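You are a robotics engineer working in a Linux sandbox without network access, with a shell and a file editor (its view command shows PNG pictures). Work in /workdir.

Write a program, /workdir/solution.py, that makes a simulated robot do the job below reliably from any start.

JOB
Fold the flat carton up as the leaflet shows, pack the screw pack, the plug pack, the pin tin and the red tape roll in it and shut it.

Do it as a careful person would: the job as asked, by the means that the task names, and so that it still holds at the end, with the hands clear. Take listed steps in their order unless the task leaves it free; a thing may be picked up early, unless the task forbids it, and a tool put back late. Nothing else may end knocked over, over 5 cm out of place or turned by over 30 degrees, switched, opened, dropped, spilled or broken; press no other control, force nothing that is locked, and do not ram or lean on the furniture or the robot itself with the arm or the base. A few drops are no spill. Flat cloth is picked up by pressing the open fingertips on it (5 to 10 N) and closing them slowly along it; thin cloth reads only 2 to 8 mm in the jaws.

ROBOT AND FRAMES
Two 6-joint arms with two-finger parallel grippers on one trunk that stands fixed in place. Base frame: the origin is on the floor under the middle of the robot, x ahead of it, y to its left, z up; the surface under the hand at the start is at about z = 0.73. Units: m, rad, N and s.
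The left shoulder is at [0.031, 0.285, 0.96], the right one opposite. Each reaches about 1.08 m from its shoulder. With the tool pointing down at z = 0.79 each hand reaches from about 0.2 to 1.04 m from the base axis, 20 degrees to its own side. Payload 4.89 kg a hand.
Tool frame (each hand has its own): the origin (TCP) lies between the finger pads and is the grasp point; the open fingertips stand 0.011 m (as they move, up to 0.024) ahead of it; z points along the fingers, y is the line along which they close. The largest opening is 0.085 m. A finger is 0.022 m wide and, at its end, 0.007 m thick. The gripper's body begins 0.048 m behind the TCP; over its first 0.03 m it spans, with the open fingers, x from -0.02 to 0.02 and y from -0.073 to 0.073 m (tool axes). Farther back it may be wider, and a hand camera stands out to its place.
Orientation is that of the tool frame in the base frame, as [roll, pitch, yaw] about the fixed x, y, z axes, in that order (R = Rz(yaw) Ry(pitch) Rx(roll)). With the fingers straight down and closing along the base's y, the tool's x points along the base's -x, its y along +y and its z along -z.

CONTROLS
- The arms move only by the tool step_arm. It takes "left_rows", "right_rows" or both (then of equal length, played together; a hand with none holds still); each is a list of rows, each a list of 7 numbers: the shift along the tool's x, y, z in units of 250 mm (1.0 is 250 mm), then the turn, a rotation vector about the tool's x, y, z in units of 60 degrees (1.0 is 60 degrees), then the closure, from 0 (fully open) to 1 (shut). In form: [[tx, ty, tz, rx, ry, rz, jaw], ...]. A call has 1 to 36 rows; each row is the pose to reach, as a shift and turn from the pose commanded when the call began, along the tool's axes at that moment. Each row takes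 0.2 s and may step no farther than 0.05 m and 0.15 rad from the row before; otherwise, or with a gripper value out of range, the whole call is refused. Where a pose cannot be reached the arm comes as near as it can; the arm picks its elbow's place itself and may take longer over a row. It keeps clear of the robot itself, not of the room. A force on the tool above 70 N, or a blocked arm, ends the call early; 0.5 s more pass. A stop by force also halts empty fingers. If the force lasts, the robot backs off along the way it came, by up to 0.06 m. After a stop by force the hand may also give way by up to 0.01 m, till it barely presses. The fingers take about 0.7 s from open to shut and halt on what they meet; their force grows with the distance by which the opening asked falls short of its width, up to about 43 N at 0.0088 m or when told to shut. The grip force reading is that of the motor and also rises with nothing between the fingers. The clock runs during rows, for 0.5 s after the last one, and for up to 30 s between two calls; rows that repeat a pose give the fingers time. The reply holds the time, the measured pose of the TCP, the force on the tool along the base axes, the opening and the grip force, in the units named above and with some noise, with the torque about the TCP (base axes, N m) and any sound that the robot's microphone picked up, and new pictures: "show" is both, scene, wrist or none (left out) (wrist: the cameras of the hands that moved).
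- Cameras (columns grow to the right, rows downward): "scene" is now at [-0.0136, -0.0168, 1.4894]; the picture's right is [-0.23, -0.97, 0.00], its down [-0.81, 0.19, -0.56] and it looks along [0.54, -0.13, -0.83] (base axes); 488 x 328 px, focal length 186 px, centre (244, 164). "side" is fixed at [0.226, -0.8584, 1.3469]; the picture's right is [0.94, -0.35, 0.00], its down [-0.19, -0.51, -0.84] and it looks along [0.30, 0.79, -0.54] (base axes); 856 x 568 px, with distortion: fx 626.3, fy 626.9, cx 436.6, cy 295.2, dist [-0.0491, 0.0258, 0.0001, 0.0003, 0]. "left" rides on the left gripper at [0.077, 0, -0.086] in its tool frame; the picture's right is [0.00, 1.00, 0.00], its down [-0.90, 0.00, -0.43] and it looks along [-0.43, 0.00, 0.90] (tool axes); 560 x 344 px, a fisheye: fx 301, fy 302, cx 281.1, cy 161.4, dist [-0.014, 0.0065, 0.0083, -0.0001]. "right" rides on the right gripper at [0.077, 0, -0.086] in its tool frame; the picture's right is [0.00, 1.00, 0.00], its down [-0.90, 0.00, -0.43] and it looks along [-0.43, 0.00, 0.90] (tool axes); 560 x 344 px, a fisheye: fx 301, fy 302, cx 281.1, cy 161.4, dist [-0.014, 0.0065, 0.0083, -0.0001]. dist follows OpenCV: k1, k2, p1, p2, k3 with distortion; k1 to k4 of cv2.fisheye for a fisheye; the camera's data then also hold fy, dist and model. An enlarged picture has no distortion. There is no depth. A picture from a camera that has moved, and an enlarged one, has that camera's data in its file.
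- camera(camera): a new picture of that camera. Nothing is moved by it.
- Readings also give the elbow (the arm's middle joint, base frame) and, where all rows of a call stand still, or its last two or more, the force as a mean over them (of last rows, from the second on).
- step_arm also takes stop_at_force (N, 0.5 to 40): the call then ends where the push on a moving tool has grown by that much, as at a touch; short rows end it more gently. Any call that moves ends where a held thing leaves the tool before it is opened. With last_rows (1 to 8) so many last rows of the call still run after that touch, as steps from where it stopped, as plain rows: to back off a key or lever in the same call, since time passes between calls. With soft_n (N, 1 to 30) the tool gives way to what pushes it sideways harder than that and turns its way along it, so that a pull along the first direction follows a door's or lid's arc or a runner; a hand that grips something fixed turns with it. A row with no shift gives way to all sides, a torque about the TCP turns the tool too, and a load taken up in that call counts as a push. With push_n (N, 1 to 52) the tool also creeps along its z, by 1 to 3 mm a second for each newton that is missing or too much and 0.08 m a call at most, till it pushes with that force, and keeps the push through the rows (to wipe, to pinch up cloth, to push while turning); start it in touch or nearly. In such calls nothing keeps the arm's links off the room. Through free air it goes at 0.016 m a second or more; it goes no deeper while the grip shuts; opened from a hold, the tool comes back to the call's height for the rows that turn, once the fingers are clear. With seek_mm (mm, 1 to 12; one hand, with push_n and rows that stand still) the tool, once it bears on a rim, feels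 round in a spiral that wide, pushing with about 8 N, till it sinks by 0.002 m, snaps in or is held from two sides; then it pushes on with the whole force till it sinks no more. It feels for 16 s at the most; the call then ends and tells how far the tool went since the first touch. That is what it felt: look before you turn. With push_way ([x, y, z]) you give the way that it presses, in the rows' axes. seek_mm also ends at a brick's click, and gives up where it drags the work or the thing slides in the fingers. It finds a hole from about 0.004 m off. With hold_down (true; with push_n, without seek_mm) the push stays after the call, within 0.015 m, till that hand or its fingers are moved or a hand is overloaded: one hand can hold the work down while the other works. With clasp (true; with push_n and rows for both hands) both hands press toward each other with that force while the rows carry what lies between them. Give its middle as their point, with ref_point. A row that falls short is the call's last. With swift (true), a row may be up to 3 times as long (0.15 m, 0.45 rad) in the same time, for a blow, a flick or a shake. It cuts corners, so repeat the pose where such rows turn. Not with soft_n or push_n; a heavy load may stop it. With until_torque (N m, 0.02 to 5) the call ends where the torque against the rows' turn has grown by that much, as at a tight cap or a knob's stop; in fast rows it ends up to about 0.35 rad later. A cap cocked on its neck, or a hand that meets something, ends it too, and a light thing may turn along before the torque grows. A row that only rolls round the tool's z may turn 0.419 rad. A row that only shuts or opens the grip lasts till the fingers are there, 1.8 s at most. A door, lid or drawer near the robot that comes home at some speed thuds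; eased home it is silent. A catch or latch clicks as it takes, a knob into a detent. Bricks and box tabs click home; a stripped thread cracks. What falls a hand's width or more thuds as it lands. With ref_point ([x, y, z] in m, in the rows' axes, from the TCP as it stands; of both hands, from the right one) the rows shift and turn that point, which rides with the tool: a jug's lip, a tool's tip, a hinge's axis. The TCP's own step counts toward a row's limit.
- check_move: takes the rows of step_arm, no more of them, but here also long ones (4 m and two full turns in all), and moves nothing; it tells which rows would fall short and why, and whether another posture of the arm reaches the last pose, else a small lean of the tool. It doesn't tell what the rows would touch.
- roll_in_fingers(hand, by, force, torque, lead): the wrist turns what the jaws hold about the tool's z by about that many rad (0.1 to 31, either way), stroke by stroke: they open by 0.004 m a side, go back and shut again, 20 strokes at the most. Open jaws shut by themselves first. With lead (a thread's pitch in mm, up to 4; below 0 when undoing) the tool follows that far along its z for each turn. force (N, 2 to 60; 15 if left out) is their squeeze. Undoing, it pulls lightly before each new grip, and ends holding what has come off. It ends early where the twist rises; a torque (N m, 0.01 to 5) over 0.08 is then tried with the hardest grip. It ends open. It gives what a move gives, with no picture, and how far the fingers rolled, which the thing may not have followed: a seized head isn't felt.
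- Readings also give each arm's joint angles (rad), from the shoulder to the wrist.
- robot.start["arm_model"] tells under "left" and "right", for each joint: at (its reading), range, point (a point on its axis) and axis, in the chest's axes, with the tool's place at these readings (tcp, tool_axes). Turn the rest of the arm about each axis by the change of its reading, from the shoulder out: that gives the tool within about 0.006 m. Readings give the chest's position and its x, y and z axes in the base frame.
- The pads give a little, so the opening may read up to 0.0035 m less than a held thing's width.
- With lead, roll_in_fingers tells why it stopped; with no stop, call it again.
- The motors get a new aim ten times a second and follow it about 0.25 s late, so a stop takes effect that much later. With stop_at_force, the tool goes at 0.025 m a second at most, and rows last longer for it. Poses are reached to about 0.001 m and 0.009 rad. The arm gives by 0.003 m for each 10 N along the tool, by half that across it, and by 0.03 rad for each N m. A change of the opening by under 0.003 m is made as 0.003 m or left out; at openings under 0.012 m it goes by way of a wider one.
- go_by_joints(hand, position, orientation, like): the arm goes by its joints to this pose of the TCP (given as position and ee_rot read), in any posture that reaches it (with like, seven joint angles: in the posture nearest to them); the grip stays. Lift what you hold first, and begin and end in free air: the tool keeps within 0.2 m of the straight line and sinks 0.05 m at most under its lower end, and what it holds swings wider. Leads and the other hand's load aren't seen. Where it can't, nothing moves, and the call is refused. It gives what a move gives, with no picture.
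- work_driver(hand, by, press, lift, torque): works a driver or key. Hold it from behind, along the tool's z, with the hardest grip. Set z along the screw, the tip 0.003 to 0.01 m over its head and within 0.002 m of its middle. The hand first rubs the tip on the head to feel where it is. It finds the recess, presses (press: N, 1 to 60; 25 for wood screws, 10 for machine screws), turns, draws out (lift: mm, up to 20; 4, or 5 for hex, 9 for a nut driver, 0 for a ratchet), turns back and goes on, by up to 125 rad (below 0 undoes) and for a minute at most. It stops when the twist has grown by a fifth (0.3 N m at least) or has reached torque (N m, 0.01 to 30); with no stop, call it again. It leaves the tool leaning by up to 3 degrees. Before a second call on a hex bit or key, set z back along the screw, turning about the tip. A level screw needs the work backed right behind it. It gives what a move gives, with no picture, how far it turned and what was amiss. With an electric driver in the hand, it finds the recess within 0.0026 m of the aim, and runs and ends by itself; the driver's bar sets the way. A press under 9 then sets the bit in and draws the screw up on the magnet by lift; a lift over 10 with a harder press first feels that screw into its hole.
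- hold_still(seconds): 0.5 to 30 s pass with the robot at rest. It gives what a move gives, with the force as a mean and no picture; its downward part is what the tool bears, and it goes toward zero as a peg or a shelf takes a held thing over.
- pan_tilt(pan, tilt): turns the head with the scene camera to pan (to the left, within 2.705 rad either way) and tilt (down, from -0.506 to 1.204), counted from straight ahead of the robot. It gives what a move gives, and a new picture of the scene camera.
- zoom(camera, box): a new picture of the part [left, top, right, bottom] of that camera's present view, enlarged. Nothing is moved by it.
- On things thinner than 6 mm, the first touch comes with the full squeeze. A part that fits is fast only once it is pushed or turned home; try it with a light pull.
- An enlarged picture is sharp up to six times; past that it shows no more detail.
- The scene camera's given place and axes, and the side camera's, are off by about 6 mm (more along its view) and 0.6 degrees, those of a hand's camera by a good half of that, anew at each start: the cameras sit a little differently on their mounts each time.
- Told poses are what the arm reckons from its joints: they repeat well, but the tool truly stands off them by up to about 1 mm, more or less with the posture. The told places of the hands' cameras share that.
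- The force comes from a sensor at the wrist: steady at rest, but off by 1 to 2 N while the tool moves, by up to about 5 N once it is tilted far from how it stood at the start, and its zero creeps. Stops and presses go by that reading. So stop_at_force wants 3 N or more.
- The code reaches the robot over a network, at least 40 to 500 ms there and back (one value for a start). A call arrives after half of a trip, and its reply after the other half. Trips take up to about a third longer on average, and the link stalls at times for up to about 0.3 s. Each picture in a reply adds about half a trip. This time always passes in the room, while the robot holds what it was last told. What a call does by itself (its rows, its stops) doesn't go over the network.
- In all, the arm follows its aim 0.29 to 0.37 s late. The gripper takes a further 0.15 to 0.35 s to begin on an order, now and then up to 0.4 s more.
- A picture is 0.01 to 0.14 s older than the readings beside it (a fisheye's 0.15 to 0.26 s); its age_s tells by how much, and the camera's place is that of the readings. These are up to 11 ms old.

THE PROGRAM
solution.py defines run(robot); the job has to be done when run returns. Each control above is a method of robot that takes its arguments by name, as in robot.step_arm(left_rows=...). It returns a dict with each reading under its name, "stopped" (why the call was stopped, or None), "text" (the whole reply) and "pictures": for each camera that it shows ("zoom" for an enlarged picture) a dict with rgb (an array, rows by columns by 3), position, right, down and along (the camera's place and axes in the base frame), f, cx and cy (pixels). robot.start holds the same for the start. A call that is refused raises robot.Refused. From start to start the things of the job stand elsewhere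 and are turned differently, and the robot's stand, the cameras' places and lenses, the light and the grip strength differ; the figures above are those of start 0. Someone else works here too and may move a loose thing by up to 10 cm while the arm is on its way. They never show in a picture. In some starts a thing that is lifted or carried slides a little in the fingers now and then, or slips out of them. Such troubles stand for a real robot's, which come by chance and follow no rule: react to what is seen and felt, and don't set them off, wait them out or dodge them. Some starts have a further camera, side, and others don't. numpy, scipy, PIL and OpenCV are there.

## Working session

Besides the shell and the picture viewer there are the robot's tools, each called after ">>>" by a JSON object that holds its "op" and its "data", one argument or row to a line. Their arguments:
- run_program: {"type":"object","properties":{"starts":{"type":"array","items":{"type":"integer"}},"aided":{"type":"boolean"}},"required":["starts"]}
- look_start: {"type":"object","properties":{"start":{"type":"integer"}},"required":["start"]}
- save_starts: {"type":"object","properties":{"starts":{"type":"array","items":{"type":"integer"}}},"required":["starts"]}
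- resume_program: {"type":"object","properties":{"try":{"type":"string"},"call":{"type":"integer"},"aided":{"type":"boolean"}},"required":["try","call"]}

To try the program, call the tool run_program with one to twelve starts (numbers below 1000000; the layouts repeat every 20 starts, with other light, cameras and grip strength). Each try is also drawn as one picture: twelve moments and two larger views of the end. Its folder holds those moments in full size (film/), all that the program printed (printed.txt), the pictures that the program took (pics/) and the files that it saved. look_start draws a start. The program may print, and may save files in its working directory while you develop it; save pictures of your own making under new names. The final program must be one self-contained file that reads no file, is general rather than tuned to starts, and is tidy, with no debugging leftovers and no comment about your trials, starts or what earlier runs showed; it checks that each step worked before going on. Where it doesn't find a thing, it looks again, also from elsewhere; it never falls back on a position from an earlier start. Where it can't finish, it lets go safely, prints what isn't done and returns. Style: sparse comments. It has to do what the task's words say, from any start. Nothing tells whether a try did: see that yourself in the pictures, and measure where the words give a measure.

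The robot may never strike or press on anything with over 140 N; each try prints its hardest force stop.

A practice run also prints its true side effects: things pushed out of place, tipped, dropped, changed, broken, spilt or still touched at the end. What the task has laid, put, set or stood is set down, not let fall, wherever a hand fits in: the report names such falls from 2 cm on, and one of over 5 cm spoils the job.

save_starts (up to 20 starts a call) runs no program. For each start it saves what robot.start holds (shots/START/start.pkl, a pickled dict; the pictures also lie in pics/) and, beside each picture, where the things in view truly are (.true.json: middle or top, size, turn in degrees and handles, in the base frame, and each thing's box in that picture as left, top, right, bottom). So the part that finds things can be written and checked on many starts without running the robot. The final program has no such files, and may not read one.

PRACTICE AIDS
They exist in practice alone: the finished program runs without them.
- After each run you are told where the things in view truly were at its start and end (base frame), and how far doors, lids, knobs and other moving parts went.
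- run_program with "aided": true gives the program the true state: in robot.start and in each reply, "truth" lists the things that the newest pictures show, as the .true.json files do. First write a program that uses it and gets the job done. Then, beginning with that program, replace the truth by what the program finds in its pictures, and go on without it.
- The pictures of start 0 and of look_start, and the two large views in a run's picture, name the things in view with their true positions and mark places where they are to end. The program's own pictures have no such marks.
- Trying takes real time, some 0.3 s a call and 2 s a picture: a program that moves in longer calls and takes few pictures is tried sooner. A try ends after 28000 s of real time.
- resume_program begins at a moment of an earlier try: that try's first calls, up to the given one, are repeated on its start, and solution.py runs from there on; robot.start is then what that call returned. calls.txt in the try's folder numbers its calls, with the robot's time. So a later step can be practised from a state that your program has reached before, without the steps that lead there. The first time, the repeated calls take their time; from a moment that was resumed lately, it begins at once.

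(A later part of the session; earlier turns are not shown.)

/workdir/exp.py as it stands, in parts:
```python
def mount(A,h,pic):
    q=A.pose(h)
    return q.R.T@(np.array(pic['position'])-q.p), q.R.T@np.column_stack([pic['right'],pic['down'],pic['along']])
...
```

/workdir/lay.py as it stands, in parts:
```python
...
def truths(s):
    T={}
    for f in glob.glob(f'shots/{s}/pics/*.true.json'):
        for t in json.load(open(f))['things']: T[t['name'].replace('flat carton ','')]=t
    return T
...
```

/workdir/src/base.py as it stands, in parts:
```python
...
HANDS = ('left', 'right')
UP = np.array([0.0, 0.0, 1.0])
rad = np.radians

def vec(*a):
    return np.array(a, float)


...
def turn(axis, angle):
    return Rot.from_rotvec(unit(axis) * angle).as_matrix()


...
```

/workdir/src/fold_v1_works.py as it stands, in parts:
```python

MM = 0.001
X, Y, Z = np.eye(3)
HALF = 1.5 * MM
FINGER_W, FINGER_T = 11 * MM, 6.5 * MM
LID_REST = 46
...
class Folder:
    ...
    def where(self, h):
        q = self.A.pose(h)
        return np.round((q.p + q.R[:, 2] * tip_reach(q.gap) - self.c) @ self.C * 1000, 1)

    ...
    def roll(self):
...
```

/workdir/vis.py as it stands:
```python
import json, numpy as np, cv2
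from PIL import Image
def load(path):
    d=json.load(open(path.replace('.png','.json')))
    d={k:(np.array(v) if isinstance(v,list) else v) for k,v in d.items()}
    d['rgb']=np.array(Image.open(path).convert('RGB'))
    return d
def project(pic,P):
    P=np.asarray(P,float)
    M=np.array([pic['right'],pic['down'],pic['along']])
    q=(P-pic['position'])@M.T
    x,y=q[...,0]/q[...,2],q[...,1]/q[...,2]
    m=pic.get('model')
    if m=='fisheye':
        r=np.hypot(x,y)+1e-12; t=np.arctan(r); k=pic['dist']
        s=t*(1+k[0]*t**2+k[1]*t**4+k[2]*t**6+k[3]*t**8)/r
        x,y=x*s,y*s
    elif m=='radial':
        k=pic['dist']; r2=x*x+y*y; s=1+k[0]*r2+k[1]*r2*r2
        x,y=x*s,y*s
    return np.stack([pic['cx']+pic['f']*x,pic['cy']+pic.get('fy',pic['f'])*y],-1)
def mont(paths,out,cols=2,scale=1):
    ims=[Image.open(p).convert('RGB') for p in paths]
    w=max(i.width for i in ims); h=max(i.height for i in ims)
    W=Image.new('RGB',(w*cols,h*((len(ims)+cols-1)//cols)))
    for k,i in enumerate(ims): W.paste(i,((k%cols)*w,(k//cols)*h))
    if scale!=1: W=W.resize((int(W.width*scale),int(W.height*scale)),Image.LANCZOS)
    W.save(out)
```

View /workdir/runs/038_start0/film.png

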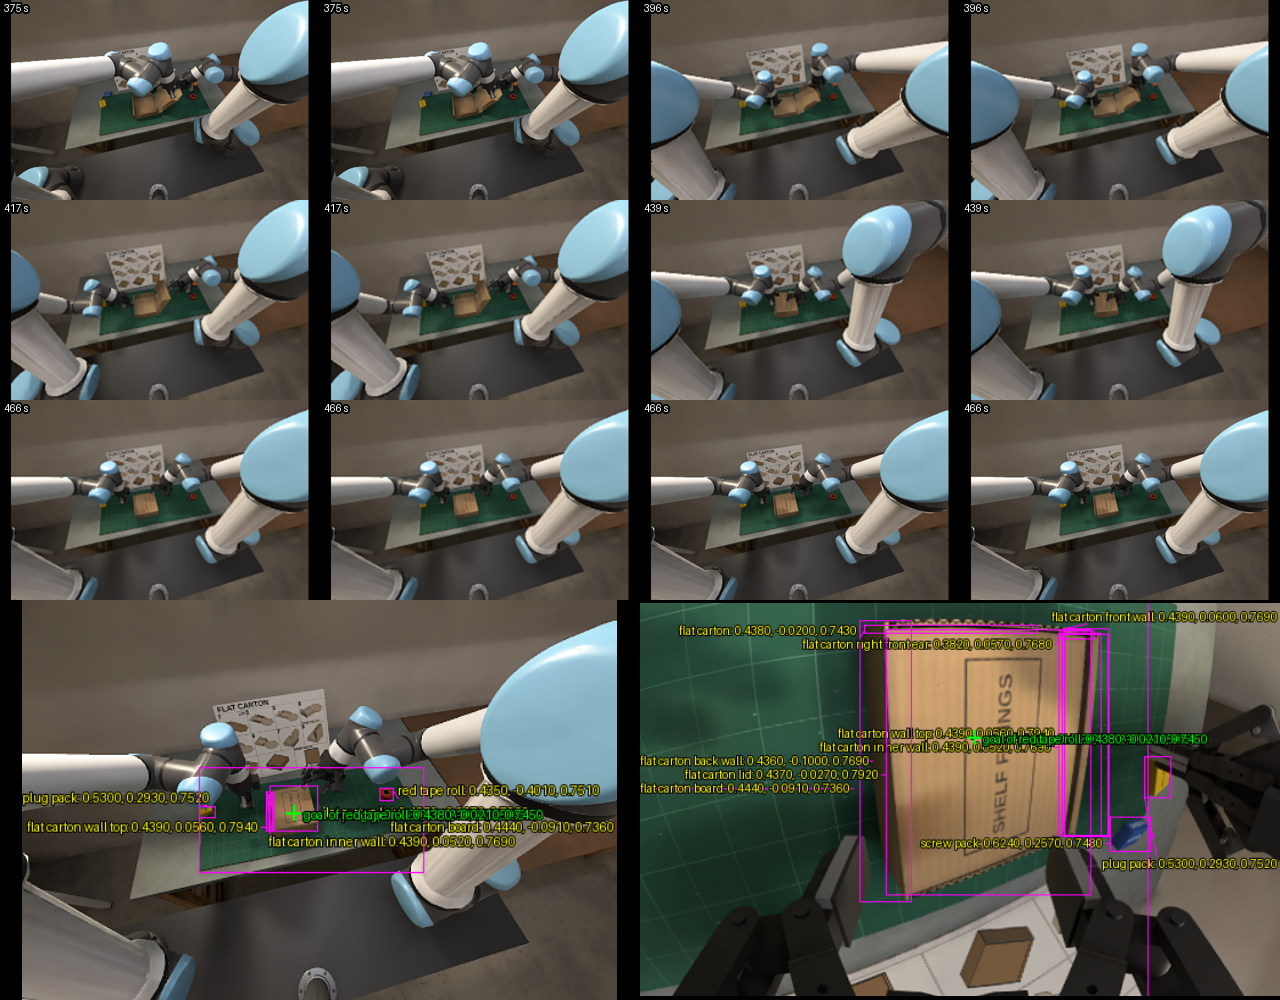

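View /workdir/start0/pics/000_scene.png

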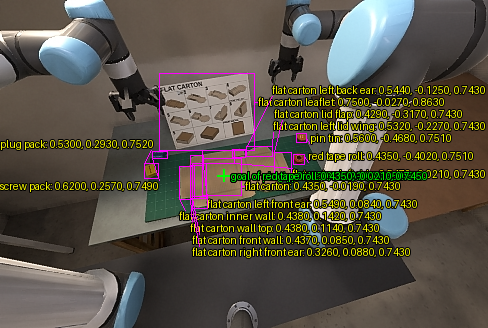

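```bash
cd /workdir && ls runs/039_start1/pics/*.png && cat runs/039_start1/pics/001_left.json && python3 -c "
from vis import *
d='runs/039_start1/pics/'
mont([d+f'{n:03d}_{h}.png' for n in (1,2,4,5,7) for h in ('left','right')],'pics/m.png',2)
"; python3 -c "
import pickle
s=pickle.load(open('/workdir/shots/1/start.pkl','rb'))
print(s.keys()); print({k:(v if k!='rgb' else v.shape) for k,v in s['pictures']['left'].items()})
"
```

```text
runs/039_start1/pics/000_left.png
runs/039_start1/pics/000_right.png
runs/039_start1/pics/000_scene.png
runs/039_start1/pics/000_side.png
runs/039_start1/pics/001_left.png
runs/039_start1/pics/001_right.png
runs/039_start1/pics/002_left.png
runs/039_start1/pics/002_right.png
runs/039_start1/pics/004_left.png
runs/039_start1/pics/004_right.png
runs/039_start1/pics/005_left.png
runs/039_start1/pics/005_right.png
runs/039_start1/pics/007_left.png
runs/039_start1/pics/007_right.png
runs/039_start1/pics/008_left.png
runs/039_start1/pics/008_right.png
runs/039_start1/pics/010_left.png
runs/039_start1/pics/010_right.png
{"position": [0.52, 0.1702, 1.1704], "right": [0.0015, 1.0, -0.0033], "down": [1.0, -0.0015, -0.0009], "along": [-0.0009, -0.0033, -1.0], "f": 301.0, "cx": 281.1, "cy": 161.4, "fy": 302.0, "dist": [-0.014, 0.0065, 0.0083, -0.0001], "model": "fisheye", "age_s": 0.241}dict_keys(['stopped', 'text', 'time', 'left_position', 'left_ee_rot', 'left_force', 'left_ft_torque', 'left_finger_gap', 'left_grasp_force', 'left_joint angles', 'left_elbow', 'right_position', 'right_ee_rot', 'right_force', 'right_ft_torque', 'right_finger_gap', 'right_grasp_force', 'right_joint angles', 'right_elbow', 'chest position', 'chest axes', 'head pan, tilt', 'pictures', 'arm_model'])
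{'position': array([0.5899, 0.3572, 1.1078]), 'right': array([-6.0e-04,  1.0e+00, -1.1e-03]), 'down': array([0.9021, 0.001 , 0.4315]), 'along': array([ 4.315e-01, -7.000e-04, -9.021e-01]), 'f': 301.0, 'cx': 281.1, 'cy': 161.4, 'fy': 302.0, 'dist': array([-0.014 ,  0.0065,  0.0083, -0.0001]), 'model': 'fisheye', 'age_s': 0.259, 'rgb': (344, 560, 3)}
```

View /workdir/pics/m.png

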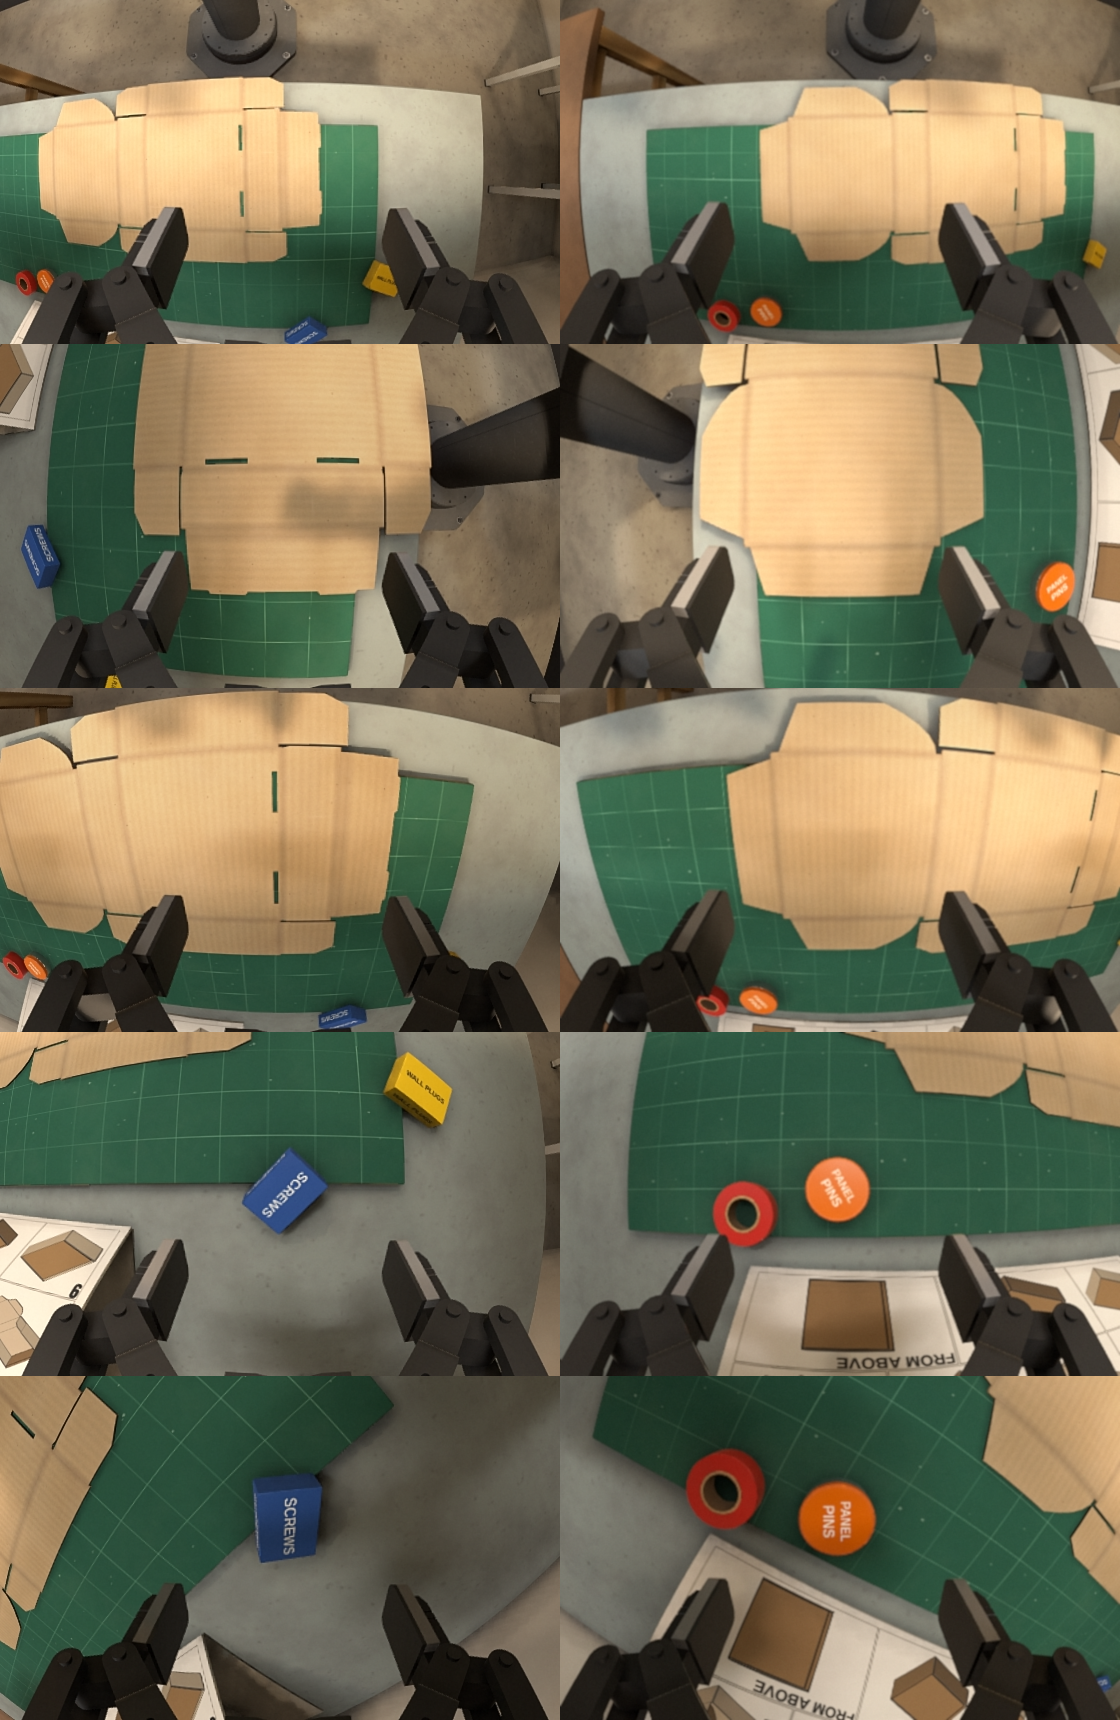

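```bash
cd /workdir && python3 -c "
import pickle,numpy as np
seen=set()
for s in range(20):
    d=pickle.load(open(f'shots/{s}/start.pkl','rb'))
    for h in ('left','right','scene'):
        p=d['pictures'][h]; seen.add((h,p['rgb'].shape,p['f'],p['cx'],p.get('model'),tuple(p.get('dist',[]))))
for x in sorted(seen,key=str): print(x)
"; python3 -c "
from vis import *
S=(1,2,3,4,8,10,13,16,18,19)
mont([f'runs/039_start{s}/pics/001_{h}.png' for s in S for h in ('left','right')],'pics/m.png',4,0.75)
"; python3 -c "
from lay import *
T=truths(1)
for k in ('flat carton','lid flap','screw pack','pin tin','red tape roll','board','leaflet'): print(T[k])"
```

```text
('left', (344, 560, 3), 301.0, 281.1, 'fisheye', (np.float64(-0.014), np.float64(0.0065), np.float64(0.0083), np.float64(-0.0001)))
('right', (344, 560, 3), 301.0, 281.1, 'fisheye', (np.float64(-0.014), np.float64(0.0065), np.float64(0.0083), np.float64(-0.0001)))
('scene', (328, 488, 3), 184.3, 244.0, None, ())
('scene', (328, 488, 3), 186.1, 244.0, None, ())
('scene', (328, 488, 3), 186.6, 244.0, None, ())
('scene', (328, 488, 3), 187.4, 244.0, None, ())
('scene', (328, 488, 3), 188.3, 244.0, None, ())
('scene', (328, 488, 3), 190.6, 244.0, None, ())
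('scene', (328, 488, 3), 191.5, 244.0, None, ())
('scene', (328, 488, 3), 192.2, 244.0, None, ())
('scene', (328, 488, 3), 193.1, 244.0, None, ())
('scene', (328, 488, 3), 195.3, 244.0, None, ())
('scene', (328, 488, 3), 204.7, 244.0, None, ())
('scene', (328, 488, 3), 205.9, 244.0, None, ())
('scene', (328, 488, 3), 212.7, 244.0, None, ())
('scene', (328, 488, 3), 219.5, 244.0, None, ())
('scene', (328, 488, 3), 230.0, 244.0, None, ())
('scene', (328, 488, 3), 238.8, 244.0, None, ())
('scene', (328, 488, 3), 240.2, 244.0, None, ())
('scene', (328, 488, 3), 241.8, 244.0, None, ())
('scene', (328, 488, 3), 245.4, 244.0, None, ())
('scene', (328, 488, 3), 252.4, 244.0, None, ())
{'name': 'flat carton', 'centre': [0.537, 0.037, 0.743], 'size': [0.173, 0.158, 0.003], 'yaw': -179.0, 'tilt': 0, 'foot_top_z': [0.742, 0.745], 'box': [-7, -68, 135, 88]}
{'name': 'flat carton lid flap', 'centre': [0.545, -0.26, 0.743], 'handles': [[0.545, -0.274, 0.743]], 'moves': 'turns', 'axis': [-1.0, -0.02, 0.0], 'pivot': [0.544, -0.24, 0.743], 'now': 0.0, 'shut_open': [90.0, 0.0], 'box': [-60, -4, -10, 99]}
{'name': 'screw pack', 'centre': [0.795, 0.207, 0.75], 'size': [0.056, 0.04, 0.02], 'yaw': -44.0, 'tilt': 19, 'foot_top_z': [0.73, 0.771], 'box': [157, 159, 200, 201]}
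{'name': 'pin tin', 'centre': [0.752, -0.28, 0.751], 'size': [0.048, 0.048, 0.019], 'yaw': 30.0, 'tilt': 0, 'foot_top_z': [0.742, 0.761], 'box': [-34, 142, -15, 168]}
{'name': 'red tape roll', 'centre': [0.772, -0.354, 0.751], 'size': [0.05, 0.05, 0.019], 'yaw': 178.0, 'tilt': 0, 'foot_top_z': [0.742, 0.761], 'box': [-46, 150, -28, 176]}
{'name': 'flat carton board', 'centre': [0.63, -0.088, 0.736], 'size': [0.8, 0.32, 0.012], 'yaw': -90.0, 'tilt': 0, 'foot_top_z': [0.73, 0.742], 'box': [-64, -70, 258, 175]}Traceback (most recent call last):
  File "<string>", line 4, in <module>
    for k in ('flat carton','lid flap','screw pack','pin tin','red tape roll','board','leaflet'): print(T[k])
                                                                                                        ~^^^
KeyError: 'leaflet'
```

View /workdir/pics/m.png

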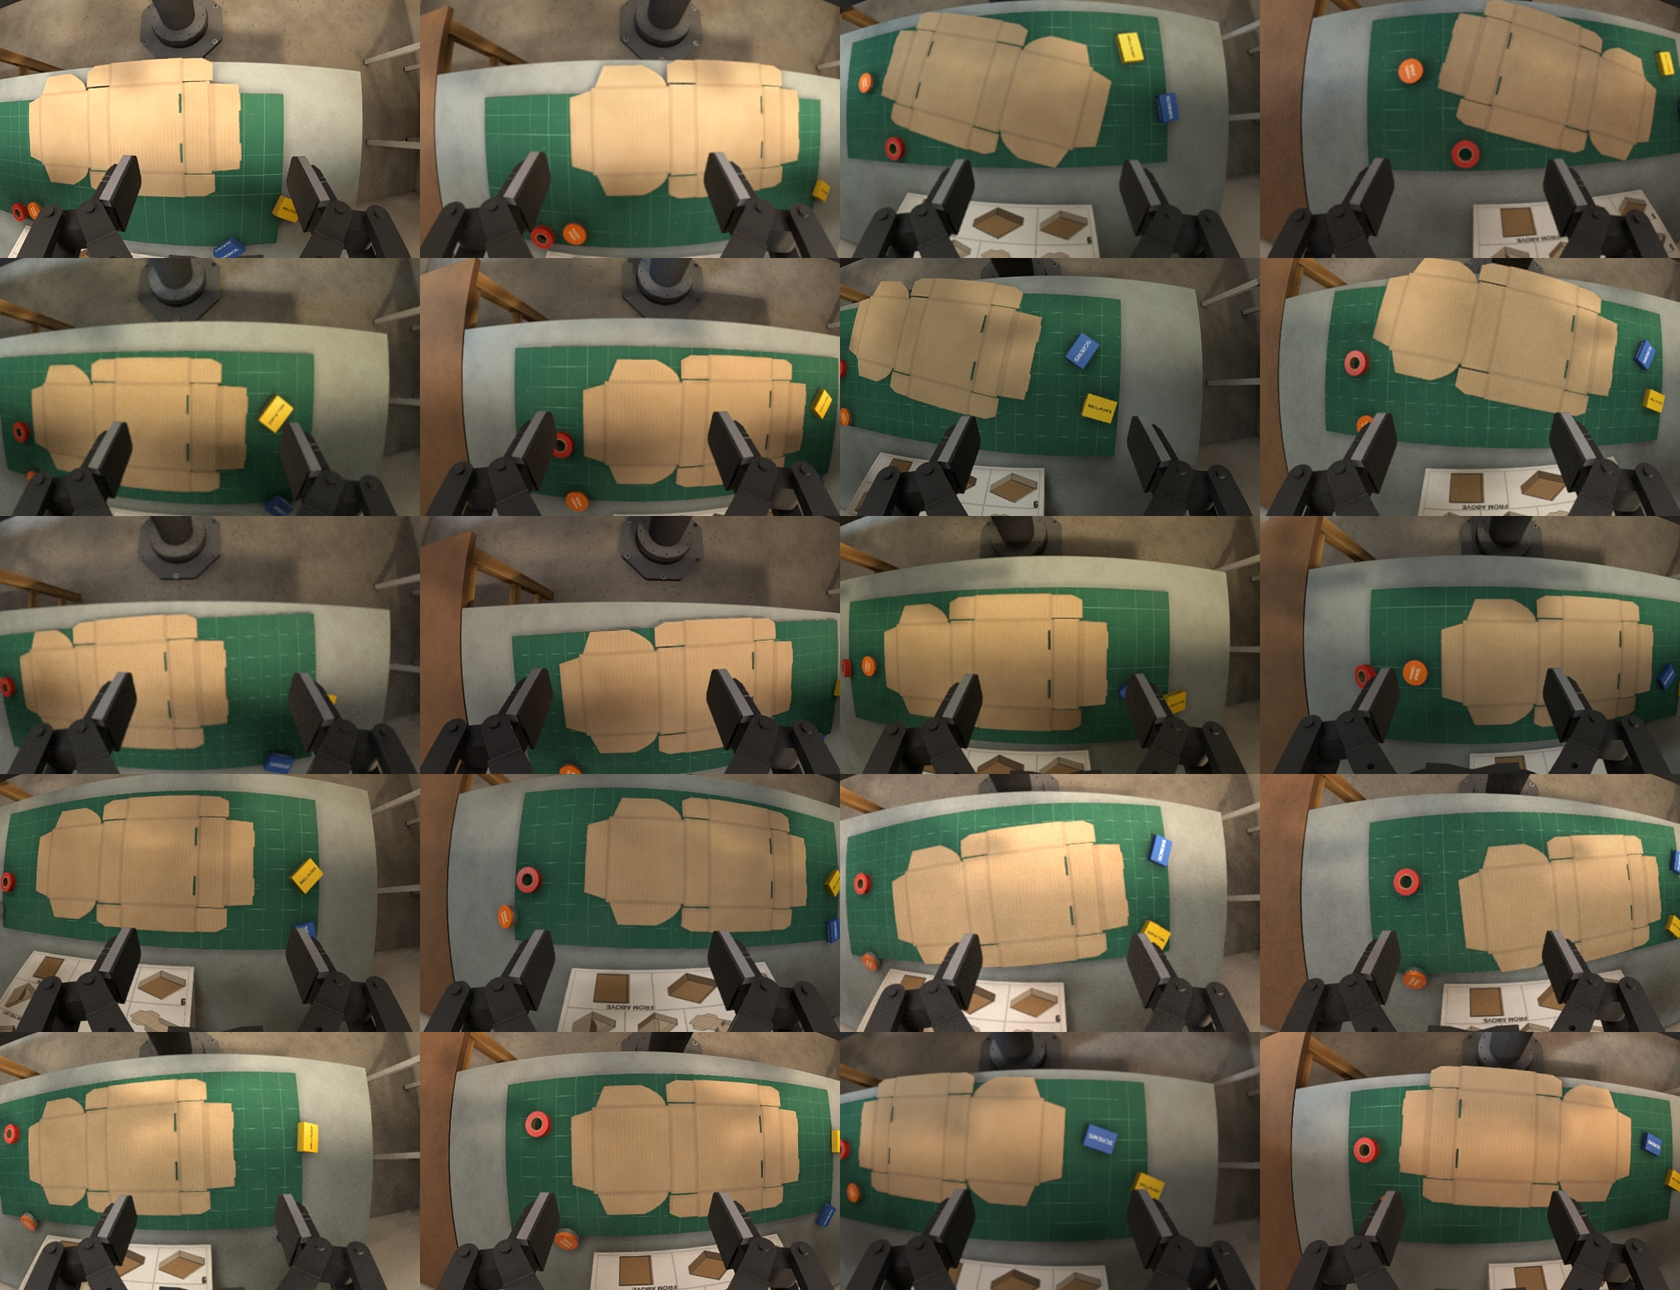

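```bash
cd /workdir && cat > cstat.py <<'E'
from vis import *
from lay import *
S=(1,2,3,4,8,10,13,16,18,19)
def hsv(im): return cv2.cvtColor(im.astype(np.float32)/255,cv2.COLOR_RGB2HSV)
def R(y): y=np.radians(y); return np.array([[np.cos(y),-np.sin(y)],[np.sin(y),np.cos(y)]])
def st(h):
    h=h.copy(); h[:,0]=np.where(h[:,0]>300,h[:,0]-360,h[:,0])
    a,b,c=np.percentile(h,[5,50,95],axis=0)
    return f"h{a[0]:4.0f}{b[0]:4.0f}{c[0]:4.0f} s{a[1]:.2f} {b[1]:.2f} {c[1]:.2f} v{b[2]:.2f}"
for s in S:
    T=truths(s); t=T['flat carton']
    for h in ('left','right'):
        p=load(f'runs/039_start{s}/pics/002_{h}.png'); H=hsv(cv2.GaussianBlur(p['rgb'],(0,0),1))
        g=np.stack(np.meshgrid(np.arange(-.07,.07,.003),np.arange(-.05,.26,.003)),-1).reshape(-1,2)@R(t['yaw']).T+t['centre'][:2]
        uv=project(p,np.c_[g,np.full(len(g),.745)]).astype(int); uv=uv[(uv>=0).all(1)&(uv[:,0]<560)&(uv[:,1]<200)]
        line=f"{s:2d}{h[0]} card "+st(H[uv[:,1],uv[:,0]])
        for n,k in zip((('screw pack','plug pack') if h=='left' else ('pin tin','red tape roll')),(5,8)):
            p=load(f'runs/039_start{s}/pics/{k:03d}_{h}.png'); H=hsv(cv2.GaussianBlur(p['rgb'],(0,0),1))
            a=np.linspace(0,6.28,60); g=np.c_[np.cos(a)*.018,np.sin(a)*.018,0*a+.0095]+T[n]['centre']
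            uv=project(p,g).astype(int); line+=f" | {n[:4]} "+st(H[uv[:,1],uv[:,0]])
        print(line)
E
python3 cstat.py
```

```text
 1l card h  32  34  36 s0.40 0.43 0.44 v0.85 | scre h 219 220 221 s0.23 0.62 0.63 v0.53 | plug h  43  44  45 s0.76 0.85 0.87 v0.83
 1r card h  32  33  36 s0.40 0.42 0.43 v0.96 | pin  h  20  22  23 s0.59 0.78 0.86 v0.94 | red  h   3   4  20 s0.52 0.69 0.76 v0.78
 2l card h  33  35  36 s0.37 0.40 0.41 v0.60 | scre h 210 220 222 s0.14 0.54 0.57 v0.45 | plug h  45  46  57 s0.60 0.72 0.78 v0.69
 2r card h  31  32  33 s0.42 0.43 0.46 v0.71 | pin  h  19  21  23 s0.58 0.76 0.85 v0.90 | red  h   3   4   5 s0.54 0.68 0.75 v0.60
 3l card h  32  34  36 s0.46 0.48 0.49 v0.60 | scre h 166 217 219 s0.12 0.59 0.63 v0.36 | plug h  43  44  45 s0.76 0.80 0.83 v0.66
 3r card h  30  32  33 s0.46 0.48 0.49 v0.66 | pin  h  19  21  23 s0.74 0.84 0.92 v0.68 | red  h   4   4   9 s0.56 0.69 0.76 v0.60
 4l card h  35  36  37 s0.40 0.42 0.43 v0.69 | scre h 212 220 221 s0.28 0.53 0.55 v0.55 | plug h  46  46  47 s0.68 0.78 0.80 v0.72
 4r card h  33  34  35 s0.42 0.44 0.45 v0.77 | pin  h  21  22  24 s0.67 0.80 0.87 v0.75 | red  h   4   4  16 s0.50 0.65 0.71 v0.81
 8l card h  32  33  34 s0.43 0.45 0.46 v0.76 | scre h 221 222 225 s0.14 0.51 0.54 v0.51 | plug h  43  44  44 s0.75 0.85 0.88 v0.63
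 8r card h  29  31  32 s0.44 0.46 0.47 v0.63 | pin  h  19  21  23 s0.71 0.83 0.91 v0.67 | red  h   3   3   5 s0.56 0.67 0.74 v0.67
10l card h  32  34  35 s0.47 0.49 0.51 v0.55 | scre h 189 219 221 s0.09 0.47 0.50 v0.43 | plug h  42  43  44 s0.73 0.89 0.91 v0.56
10r card h  32  33  35 s0.41 0.42 0.44 v0.51 | pin  h  18  21  22 s0.57 0.75 0.82 v0.69 | red  h   2   3   7 s0.68 0.75 0.80 v0.44
13l card h  32  32  33 s0.45 0.46 0.48 v0.74 | scre h 209 221 226 s0.14 0.50 0.54 v0.48 | plug h  42  43  43 s0.74 0.79 0.82 v0.75
13r card h  31  32  33 s0.42 0.44 0.45 v0.64 | pin  h  19  21  23 s0.71 0.80 0.86 v0.78 | red  h   2   3   3 s0.53 0.66 0.74 v0.62
16l card h  31  32  33 s0.41 0.43 0.45 v0.81 | scre h 219 221 223 s0.19 0.50 0.53 v0.62 | plug h  43  44  44 s0.74 0.80 0.82 v0.91
16r card h  31  32  34 s0.42 0.43 0.44 v0.65 | pin  h  21  22  23 s0.74 0.85 0.88 v0.71 | red  h   2   3   3 s0.50 0.67 0.72 v0.89
18l card h  32  33  36 s0.41 0.43 0.45 v0.87 | scre h 216 220 221 s0.23 0.59 0.62 v0.49 | plug h  43  44  45 s0.63 0.86 0.88 v0.81
18r card h  30  31  32 s0.45 0.46 0.47 v0.73 | pin  h  21  22  25 s0.46 0.83 0.88 v0.68 | red  h   2   3  16 s0.52 0.61 0.73 v0.88
19l card h  30  31  32 s0.41 0.44 0.46 v0.65 | scre h 214 223 226 s0.17 0.51 0.53 v0.45 | plug h  42  43  44 s0.75 0.80 0.82 v0.66
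19r card h  29  29  30 s0.45 0.48 0.50 v0.83 | pin  h  17  19  21 s0.66 0.77 0.88 v0.68 | red  h   3   4  12 s0.60 0.67 0.76 v0.81
```

```bash
cd /workdir && cat > src/see.py <<'E'


# Hue and saturation ranges.
COLOURS = {'card': (24, 46, 0.30, 0.64), 'mat': (110, 185, 0.25, 1),
           'screw pack': (200, 240, 0.33, 1), 'plug pack': (38, 62, 0.60, 1),
           'pin tin': (13, 29, 0.62, 1), 'red tape roll': (-14, 12, 0.42, 1)}


class View:
    """A hand camera's picture without its distortion."""
    SIZE, FOCAL, CENTRE = (800, 520), 300.0, vec(400, 250)

    def __init__(self, pic, hand):
        self.hand, self.p = hand, np.array(pic['position'], float)
        self.R = np.column_stack([pic['right'], pic['down'], pic['along']])
        lens = np.array([[pic['f'], 0, pic['cx']], [0, pic['fy'], pic['cy']], [0, 0, 1]], float)
        plain = np.array([[self.FOCAL, 0, self.CENTRE[0]], [0, self.FOCAL, self.CENTRE[1]], [0, 0, 1]])
        maps = cv2.fisheye.initUndistortRectifyMap(lens, np.array(pic['dist'], float), np.eye(3), plain,
                                                   self.SIZE, cv2.CV_32FC1)
        rgb = cv2.remap(np.asarray(pic['rgb'], np.float32) / 255, *maps, cv2.INTER_LINEAR)
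        self.seen = cv2.erode(np.uint8(rgb.max(2) > 0), np.ones((5, 5), np.uint8)) > 0
        self.rgb = cv2.GaussianBlur(rgb, (0, 0), 0.7)
        self.hsv = cv2.cvtColor(self.rgb, cv2.COLOR_RGB2HSV)

    def mask(self, name):
        h0, h1, s0, s1 = COLOURS[name]
        h, s, v = cv2.split(self.hsv)
        return ((h - h0) % 360 < h1 - h0) & (s > s0) & (s <= s1) & (v > (0.06 if name == 'mat' else 0.13))

    def project(self, points, mount):
        """mount: how the camera truly sits off its told place, as a shift and a turn."""
        q = ((points - self.p) @ self.R - mount[:3]) @ Rot.from_rotvec(mount[3:]).as_matrix()
        return self.CENTRE + self.FOCAL * q[..., :2] / np.maximum(q[..., 2:], 0.01)

    def on_plane(self, pixel, z, mount):
        ray = self.R @ Rot.from_rotvec(mount[3:]).apply([*(pixel - self.CENTRE) / self.FOCAL, 1])
        eye = self.p + self.R @ mount[:3]
        return eye + ray * (z - eye[2]) / min(ray[2], -1e-3)

    def draw(self, solids, mount):
        image = np.zeros(self.SIZE[::-1], np.uint8)
        for s in solids:
            hull = cv2.convexHull(np.int32(16 * self.project(s, mount).clip(-2000, 2000)))
            cv2.fillConvexPoly(image, hull, 1, shift=4)
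        return image > 0

    def outline(self, solids, mount):
        """Points of the silhouette of convex solids, each as two corners and a share, with their normals."""
        ends, shares, first = [], [], 0
        corners = self.project(np.vstack(solids), mount)
        for s in solids:
            hull = first + cv2.convexHull(np.float32(corners[first:first + len(s)]), returnPoints=False).ravel()
            for i, j in zip(hull, np.roll(hull, -1)):
                n = int(min(np.linalg.norm(corners[j] - corners[i]), 600) / 5 + 0.7)
                ends += [(i, j)] * n
                shares += list((np.arange(n) + 0.5) / max(n, 1))
            first += len(s)
        ends, shares = np.array(ends, int).reshape(-1, 2), np.array(shares)[:, None]
        along = corners[ends[:, 1]] - corners[ends[:, 0]]
        normals = along[:, ::-1] * (1, -1) / np.linalg.norm(along, axis=1, keepdims=True)
        at = self.project(between(np.vstack(solids), ends, shares), mount)
        free = ~sample(self.draw(solids, mount), at, normals, np.arange(2, 8.0)).any(1)
        free &= sample(self.seen, at, normals, np.arange(-8, 9.0, 4)).all(1)
        return ends[free], shares[free], at[free], normals[free]

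    def edges(self, name, at, normals, reach):
        """How far along each normal the colour ends; nan where it doesn't."""
        steps = np.arange(-reach - 3, reach + 3.1, 0.5)
        mask = self.mask(name)
        shade = self.rgb @ np.float32([1, -0.5, -0.5]) if name == 'card' else np.float32(mask)
        inside, level = (sample(a, at, normals, steps) for a in (mask, shade))
        fall = (level[:, :-2] - level[:, 2:]).clip(0)
        blur = cv2.GaussianBlur(fall, (9, 1), 1.5)[:, 5:-5] * (inside[:, :-12] > 0.7) * (inside[:, 12:] < 0.3)
        near = np.abs(steps[1:-1] - steps[6:-6][blur.argmax(1), None]) <= 2
        weight = near * fall ** 2 + 1e-12
        return np.where(blur.max(1) > 0.012, weight @ steps[1:-1] / weight.sum(1), np.nan)


def between(corners, ends, shares):
    return corners[ends[:, 0]] * (1 - shares) + corners[ends[:, 1]] * shares


def sample(image, at, normals, steps):
    if not len(at):
        return np.zeros((0, len(steps)), np.float32)
    grid = np.float32(at[:, None] + normals[:, None] * steps[:, None])
    return cv2.remap(np.float32(image), grid, None, cv2.INTER_LINEAR)


def fit(views, name, model, guess, spread, reaches=(12, 6, 3, 3)):
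    """Fits a model's silhouette to pictures. model(x) gives convex solids and the cameras' mounts.

    Returns x, its uncertainty, and the share of the outline that was found in its place."""
    step, guess, spread = np.zeros(len(guess)), np.array(guess, float), np.array(spread, float)
    for reach in reaches:
        solids, mounts = model(guess + spread * step)
        found, total = [], 0
        for view in views:
            ends, shares, at, normals = view.outline(solids, mounts[view.hand])
            if len(at):
                off = view.edges(name, at, normals, reach)
                ok = np.isfinite(off)
                found.append((view, ends[ok], shares[ok], (at + off[:, None] * normals)[ok], normals[ok]))
                total += len(at)

        def misses(step):
            solids, mounts = model(guess + spread * step)
            corners = np.vstack(solids)
            return np.concatenate([[]] + [((v.project(between(corners, e, s), mounts[v.hand]) - at) * n).sum(1)
                                          for v, e, s, at, n in found])
        for _ in range(5):
            miss = misses(step)
            slope = np.column_stack([(misses(step + 1e-3 * e) - miss) / 1e-3 for e in np.eye(len(step))])
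            weight = 0.25 / (1 + (miss / (0.3 * reach)) ** 2)
            stiff = (slope.T * weight) @ slope + np.eye(len(step))
            step = step - np.linalg.solve(stiff, slope.T @ (weight * miss) + step)
    share = (np.abs(misses(step)) < 1.5).sum() / max(total, 1)
    return guess + spread * step, spread * np.sqrt(np.diag(np.linalg.inv(stiff))), share
E
cat > src/carton.py <<'E'


def blank():
    """The carton's panels: parent, a point of the crease, the way out from it, and the outline, in mm.

    x runs along the front wall and y towards the lid, from the middle of the bottom."""
    def across(*half):
        return list(half) + [(-x, y) for x, y in half]
    panels = {
        'bottom': (None, 0, Y, across((86.5, -79), (86.5, 79))),
        'front': ('bottom', -79 * Y, -Y, across((87.6, -79), (87.6, -129))),
        'top': ('front', -129 * Y, -Y, across((87.6, -129), (87.6, -136))),
        'inner': ('top', -136 * Y, -Y, across((84, -136), (81.2, -183.5))),
        'back': ('bottom', 79 * Y, Y, across((87.6, 79), (87.6, 130.5))),
        'lid': ('back', 130.5 * Y, Y, across((82.5, 130.5), (82.5, 278))),
        'flap': ('lid', 278 * Y, Y, across((77.5, 278), (66, 320)))}
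    for s in (1, -1):
        def mirrored(*points):
            return [(s * x, y) for x, y in points]
        panels['tab', s] = ('inner', 0, -Y, mirrored((31, -183), (64, -183), (63, -186.5), (32, -186.5)))
        panels['side', s] = ('bottom', 86.5 * s * X, s * X, mirrored((86.5, -76), (136.8, -76), (136.8, 77), (86.5, 77)))
        panels['front ear', s] = (('side', s), -75.5 * Y, -Y,
                                  mirrored((90, -75), (134.6, -75), (134.6, -114), (124, -135), (90, -135)))
        panels['back ear', s] = (('side', s), 75.5 * Y, Y,
                                 mirrored((90, 75), (134.6, 75), (134.6, 114), (124, 135), (90, 135)))
        panels['wing', s] = ('lid', 82 * s * X, s * X,
                             mirrored((82, 137), (100, 145), (114, 161), (124.2, 182), (124.2, 256), (82, 271)))
    return panels


PANELS = blank()


def folded(centre, yaw, angles):
    """The panels as solids in the base frame, for creases bent by these angles in degrees."""
    placed, solids = {None: (turn(Z, yaw), centre)}, []
    for name, (parent, crease, out, outline) in PANELS.items():
        R, p = placed[parent]
        if angles.get(name):
            Q = turn(np.cross(out, Z), rad(angles[name]))
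            R, p = R @ Q, p + R @ (crease - Q @ crease) * MM
        placed[name] = R, p
        solids.append(np.array([(x, y, z) for x, y in outline for z in (-1.5, 1.5)]) * MM @ R.T + p)
    return solids


def find_flat(views, mounts, z):
    """The place and turn at which the flat carton best matches these pictures."""
    cell = 0.004
    grid = np.stack(np.meshgrid(np.arange(-0.1, 1.2, cell), np.arange(-0.8, 0.8, cell), [z], indexing='ij'), -1)[:, :, 0]
    card = 0
    for view in views:
        vote = np.where(view.mask('card'), 1, np.where(view.mask('mat'), -1, -0.3 * (view.hsv[..., 2] > 0.2)))
        card = card + cv2.remap(np.float32(vote), np.float32(view.project(grid, mounts[view.hand])), None, cv2.INTER_LINEAR)
    best = (-np.inf, None, None)
    for yaw in rad(np.arange(0, 360, 2.0)):
        shape = np.zeros((181, 181), np.uint8)
        for s in folded(np.zeros(3), yaw, {}):
            cv2.fillConvexPoly(shape, cv2.convexHull(np.int32(16 * (90 + s[:, 1::-1] / cell))), 1, shift=4)
        shape = 2 * np.float32(shape) - cv2.dilate(shape, np.ones((9, 9), np.uint8))
        _, score, _, (j, i) = cv2.minMaxLoc(cv2.matchTemplate(card, shape, cv2.TM_CCORR))
        if score > best[0]:
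            best = score, grid[i + 90, j + 90], yaw
    return best[1:]
E
python3 - <<'E'
import re
s=open('/workdir/src/base.py').read()
s=s.replace("UP = np.array([0.0, 0.0, 1.0])\n","MM = 0.001\nX, Y, Z = np.eye(3)\nUP = Z\n")
open('/workdir/src/base.py','w').write(s)
E
cat > lib.py <<'E'
import json, numpy as np, cv2, time
from vis import load, mont
from lay import truths
for _f in ('base','see','carton'): exec(open(f'/workdir/src/{_f}.py').read())
def true_pose(T):
    P={'flat carton':(0,0),'lid flap':(0,297),'inner wall':(0,-160),'lid':(0,204),'front wall':(0,-104),'back wall':(0,104.5),'wall top':(0,-132.5)}
    a=np.array([T[k]['centre'][:2] for k in P if k in T]); v=np.array([P[k][1] for k in P if k in T])/1000
    d=np.polyfit(v,a,1)[0]; yaw=np.arctan2(d[1],d[0])-np.pi/2
    return np.array(T['flat carton']['centre'][:2]), yaw
def overlay(view,solids,mount,col=(255,0,255)):
    im=(view.rgb*255).astype(np.uint8).copy()
    e,s,at,n=view.outline(solids,mount)
    for p in at: cv2.circle(im,tuple(np.int32(p*16)),10,col,-1,cv2.LINE_AA,4)
    return im
E
cat > t1.py <<'E'
from lib import *
S=(1,2,3,4,8,10,13,16,18,19)
import pickle; res={}
for s in S:
    t0=time.time()
    V=[View(load(f'runs/039_start{s}/pics/{k:03d}_{h}.png'),h) for k in (1,2,4) for h in HANDS]
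    m0={h:np.zeros(6) for h in HANDS}
    c,yaw=find_flat(V[:2],m0,0.745); t1=time.time()
    model=lambda x:(folded(x[:3],x[3],{}),dict(zip(HANDS,x[4:].reshape(2,6))))
    x,sd,share=fit(V,'card',model,[*c[:2],0.7435,yaw]+[0]*12,[.02,.02,.01,.05]+([.003]*3+[.005]*3)*2)
    tc,ty=true_pose(truths(s))
    print(s,'coarse',np.round((c[:2]-tc)*1000),'fine',np.round((x[:3]-(*tc,.7435))*1000,1),np.round((np.degrees(x[3]-ty)+180)%360-180,2),'sd',np.round(sd[:3]*1000,2),round(share,2),np.round(x[4:]*1000,1),round(t1-t0,1),round(time.time()-t1,1))
    res[s]=x
pickle.dump(res,open('pics/ba.pkl','wb'))
E
python3 t1.py
```

```text
1 coarse [-5. -1.] fine [0.3 1.  1.7] -0.01 sd [0.19 0.16 0.56] 0.86 [-1.8  1.3 -3.2 -3.6  0.6 -5.9  1.2  5.6  4.5  3.1  6.  -2.7] 1.1 0.4
2 coarse [ 1. -2.] fine [ 0.2 -0.8 -0.5] 0.07 sd [0.18 0.15 0.54] 0.96 [ 2.9 -0.6 -1.1  4.3  0.4 -1.1  2.  -0.1  3.   1.3 -0.4 -3.6] 0.9 0.4
3 coarse [-2.  0.] fine [-1.2  1.   1.1] 0.22 sd [0.19 0.15 0.54] 0.93 [ 3.1 -4.1  0.5 -4.8  0.4 -4.5 -0.5  2.1  3.6 -3.7 -2.1 -2.5] 1.0 0.4
4 coarse [-2.  2.] fine [ 0.2  0.7 -0.8] 0.15 sd [0.18 0.15 0.55] 0.95 [-1.  -0.4  0.9 -1.5 -1.8  0.2 -0.  -0.   7.  -8.  -4.4  3.7] 0.9 0.5
8 coarse [-2.  2.] fine [-0.3  1.9 -0. ] 0.2 sd [0.19 0.15 0.55] 0.91 [-1.6  1.6  3.9 -0.6  4.3 -8.6  0.8  2.6  6.4  0.8  1.5 -4.9] 1.0 0.4
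10 coarse [-1.  0.] fine [-0.4  1.5  0.2] -0.15 sd [0.19 0.15 0.55] 0.94 [-0.9 -0.8 -4.6  0.3 -2.2  2.4  0.5  2.4 -3.5  0.9  1.5  2.7] 0.9 0.5
13 coarse [-1.  0.] fine [-0.3  0.6 -0.9] 0.28 sd [0.19 0.15 0.53] 0.95 [ -1.4   0.2  -0.7  -7.2  -0.6  -8.6  -1.   -0.4   6.9  -2.8   9.3 -10.2] 0.9 0.5
16 coarse [-1. -3.] fine [-0.9  0.   0.7] 0.28 sd [0.2  0.15 0.56] 0.91 [-3.2 -1.6 -2.7 -3.3  9.5 -7.9 -1.2 -0.9 -5.5 -1.   8.7 -6.3] 1.0 0.4
18 coarse [4. 3.] fine [-0.5  1.3  0.2] 0.24 sd [0.19 0.15 0.54] 0.93 [  4.   -3.1 -11.2   4.3   1.4   4.   -1.5  -1.2   2.1   2.1   1.4  -3.7] 0.9 0.4
19 coarse [-2.  1.] fine [-0.2 -1.4 -0.3] 0.25 sd [0.2  0.16 0.56] 0.88 [ 0.7  0.8  4.9 -1.3 -2.4 -6.2 -3.  -2.4 -2.8 -4.6  1.2 -6. ] 0.9 0.4
```

```bash
cd /workdir && cat > t2.py <<'E'
from lib import *
import pickle; res=pickle.load(open('pics/ba.pkl','rb'))
u,v=np.meshgrid(np.arange(-150,150,.25),np.arange(-200,335,.25),indexing='ij')
acc=np.zeros(u.shape+(3,)); wt=np.zeros(u.shape)
from collections import defaultdict
R_=defaultdict(list)
for s,x in res.items():
    M=dict(zip(HANDS,x[4:].reshape(2,6)))
    P=np.stack([u,v,0*u+1.5],-1)/1000@turn(Z,x[3]).T+x[:3]
    for h in HANDS:
      for k in (1,2,4):
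        V=View(load(f'runs/039_start{s}/pics/{k:03d}_{h}.png'),h)
        sol=folded(x[:3],x[3],{}); flat=np.vstack(folded(np.zeros(3),0,{}))
        e,sh,at,n=V.outline(sol,M[h]); off=V.edges('card',at,n,3)
        q=between(np.vstack(sol),e,sh); d=((q-V.p)@V.R)[:,2]
        for ee,o,dd in zip(e,off,d):
            if np.isfinite(o):
                a,b=sorted((tuple(np.round(flat[i][:2]*1000,1)) for i in ee))
                R_[(a,b)].append(o*dd/0.3)
        if k!=2: continue
        uv=np.float32(V.project(P,M[h])); im=cv2.remap(V.rgb,uv,None,cv2.INTER_CUBIC)
        w=cv2.remap(np.float32(cv2.erode(np.uint8((V.hsv[...,1]>0.25)&(V.hsv[...,2]>0.15)),np.ones((1,1)))),uv,None,cv2.INTER_LINEAR)*np.exp(-((uv-V.CENTRE)**2).sum(-1)/150**2)
        w=cv2.GaussianBlur(w,(0,0),12)+1e-6
        acc+=im*w[...,None]; wt+=w
im=(acc/wt[...,None]*255).clip(0,255).astype(np.uint8)
for name,(p,c,o,pts) in PANELS.items():
    h=cv2.convexHull(np.int32([((y+200)*4,(x+150)*4) for x,y in pts])); cv2.polylines(im,[h],True,(255,0,255),1)
cv2.imwrite('pics/m.png',im[:,:,::-1][560:])
for k in sorted(R_):
    if len(R_[k])>40: print(*[tuple(map(float,a)) for a in k],len(R_[k]),round(np.median(R_[k]),2))
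E
python3 t2.py
```

```text
(-136.8, -76.0) (-136.8, 77.0) 1092 -0.11
(-134.6, -114.0) (-134.6, -75.0) 308 0.11
(-134.6, -114.0) (-124.0, -135.0) 190 0.52
(-134.6, 75.0) (-134.6, 114.0) 216 0.08
(-134.6, 114.0) (-124.0, 135.0) 208 0.11
(-124.2, 182.0) (-124.2, 256.0) 668 -0.03
(-124.2, 182.0) (-114.0, 161.0) 212 -0.56
(-124.2, 256.0) (-82.0, 271.0) 397 0.18
(-124.0, -135.0) (-90.0, -135.0) 279 0.05
(-124.0, 135.0) (-90.0, 135.0) 209 -0.77
(-114.0, 161.0) (-100.0, 145.0) 176 -0.12
(-84.0, -136.0) (-81.2, -183.5) 419 -0.04
(-82.5, 130.5) (-82.5, 278.0) 72 0.6
(-82.5, 278.0) (82.5, 278.0) 85 0.84
(-81.2, -183.5) (81.2, -183.5) 677 0.01
(-77.5, 278.0) (-66.0, 320.0) 399 -0.01
(-66.0, 320.0) (66.0, 320.0) 987 0.11
(-63.0, -186.5) (-32.0, -186.5) 240 -0.02
(32.0, -186.5) (63.0, -186.5) 247 -0.03
(66.0, 320.0) (77.5, 278.0) 344 -0.01
(81.2, -183.5) (84.0, -136.0) 383 -0.0
(82.0, 137.0) (100.0, 145.0) 56 1.14
(82.0, 271.0) (124.2, 256.0) 372 0.09
(82.5, 130.5) (82.5, 278.0) 68 0.67
(90.0, -135.0) (124.0, -135.0) 279 0.17
(90.0, 135.0) (124.0, 135.0) 256 -0.86
(100.0, 145.0) (114.0, 161.0) 224 -0.28
(114.0, 161.0) (124.2, 182.0) 249 -0.63
(124.0, -135.0) (134.6, -114.0) 189 0.7
(124.0, 135.0) (134.6, 114.0) 237 0.1
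(124.2, 182.0) (124.2, 256.0) 704 -0.01
(134.6, -114.0) (134.6, -75.0) 273 0.3
(134.6, 75.0) (134.6, 114.0) 322 0.14
(136.8, -76.0) (136.8, 77.0) 1308 -0.06
```

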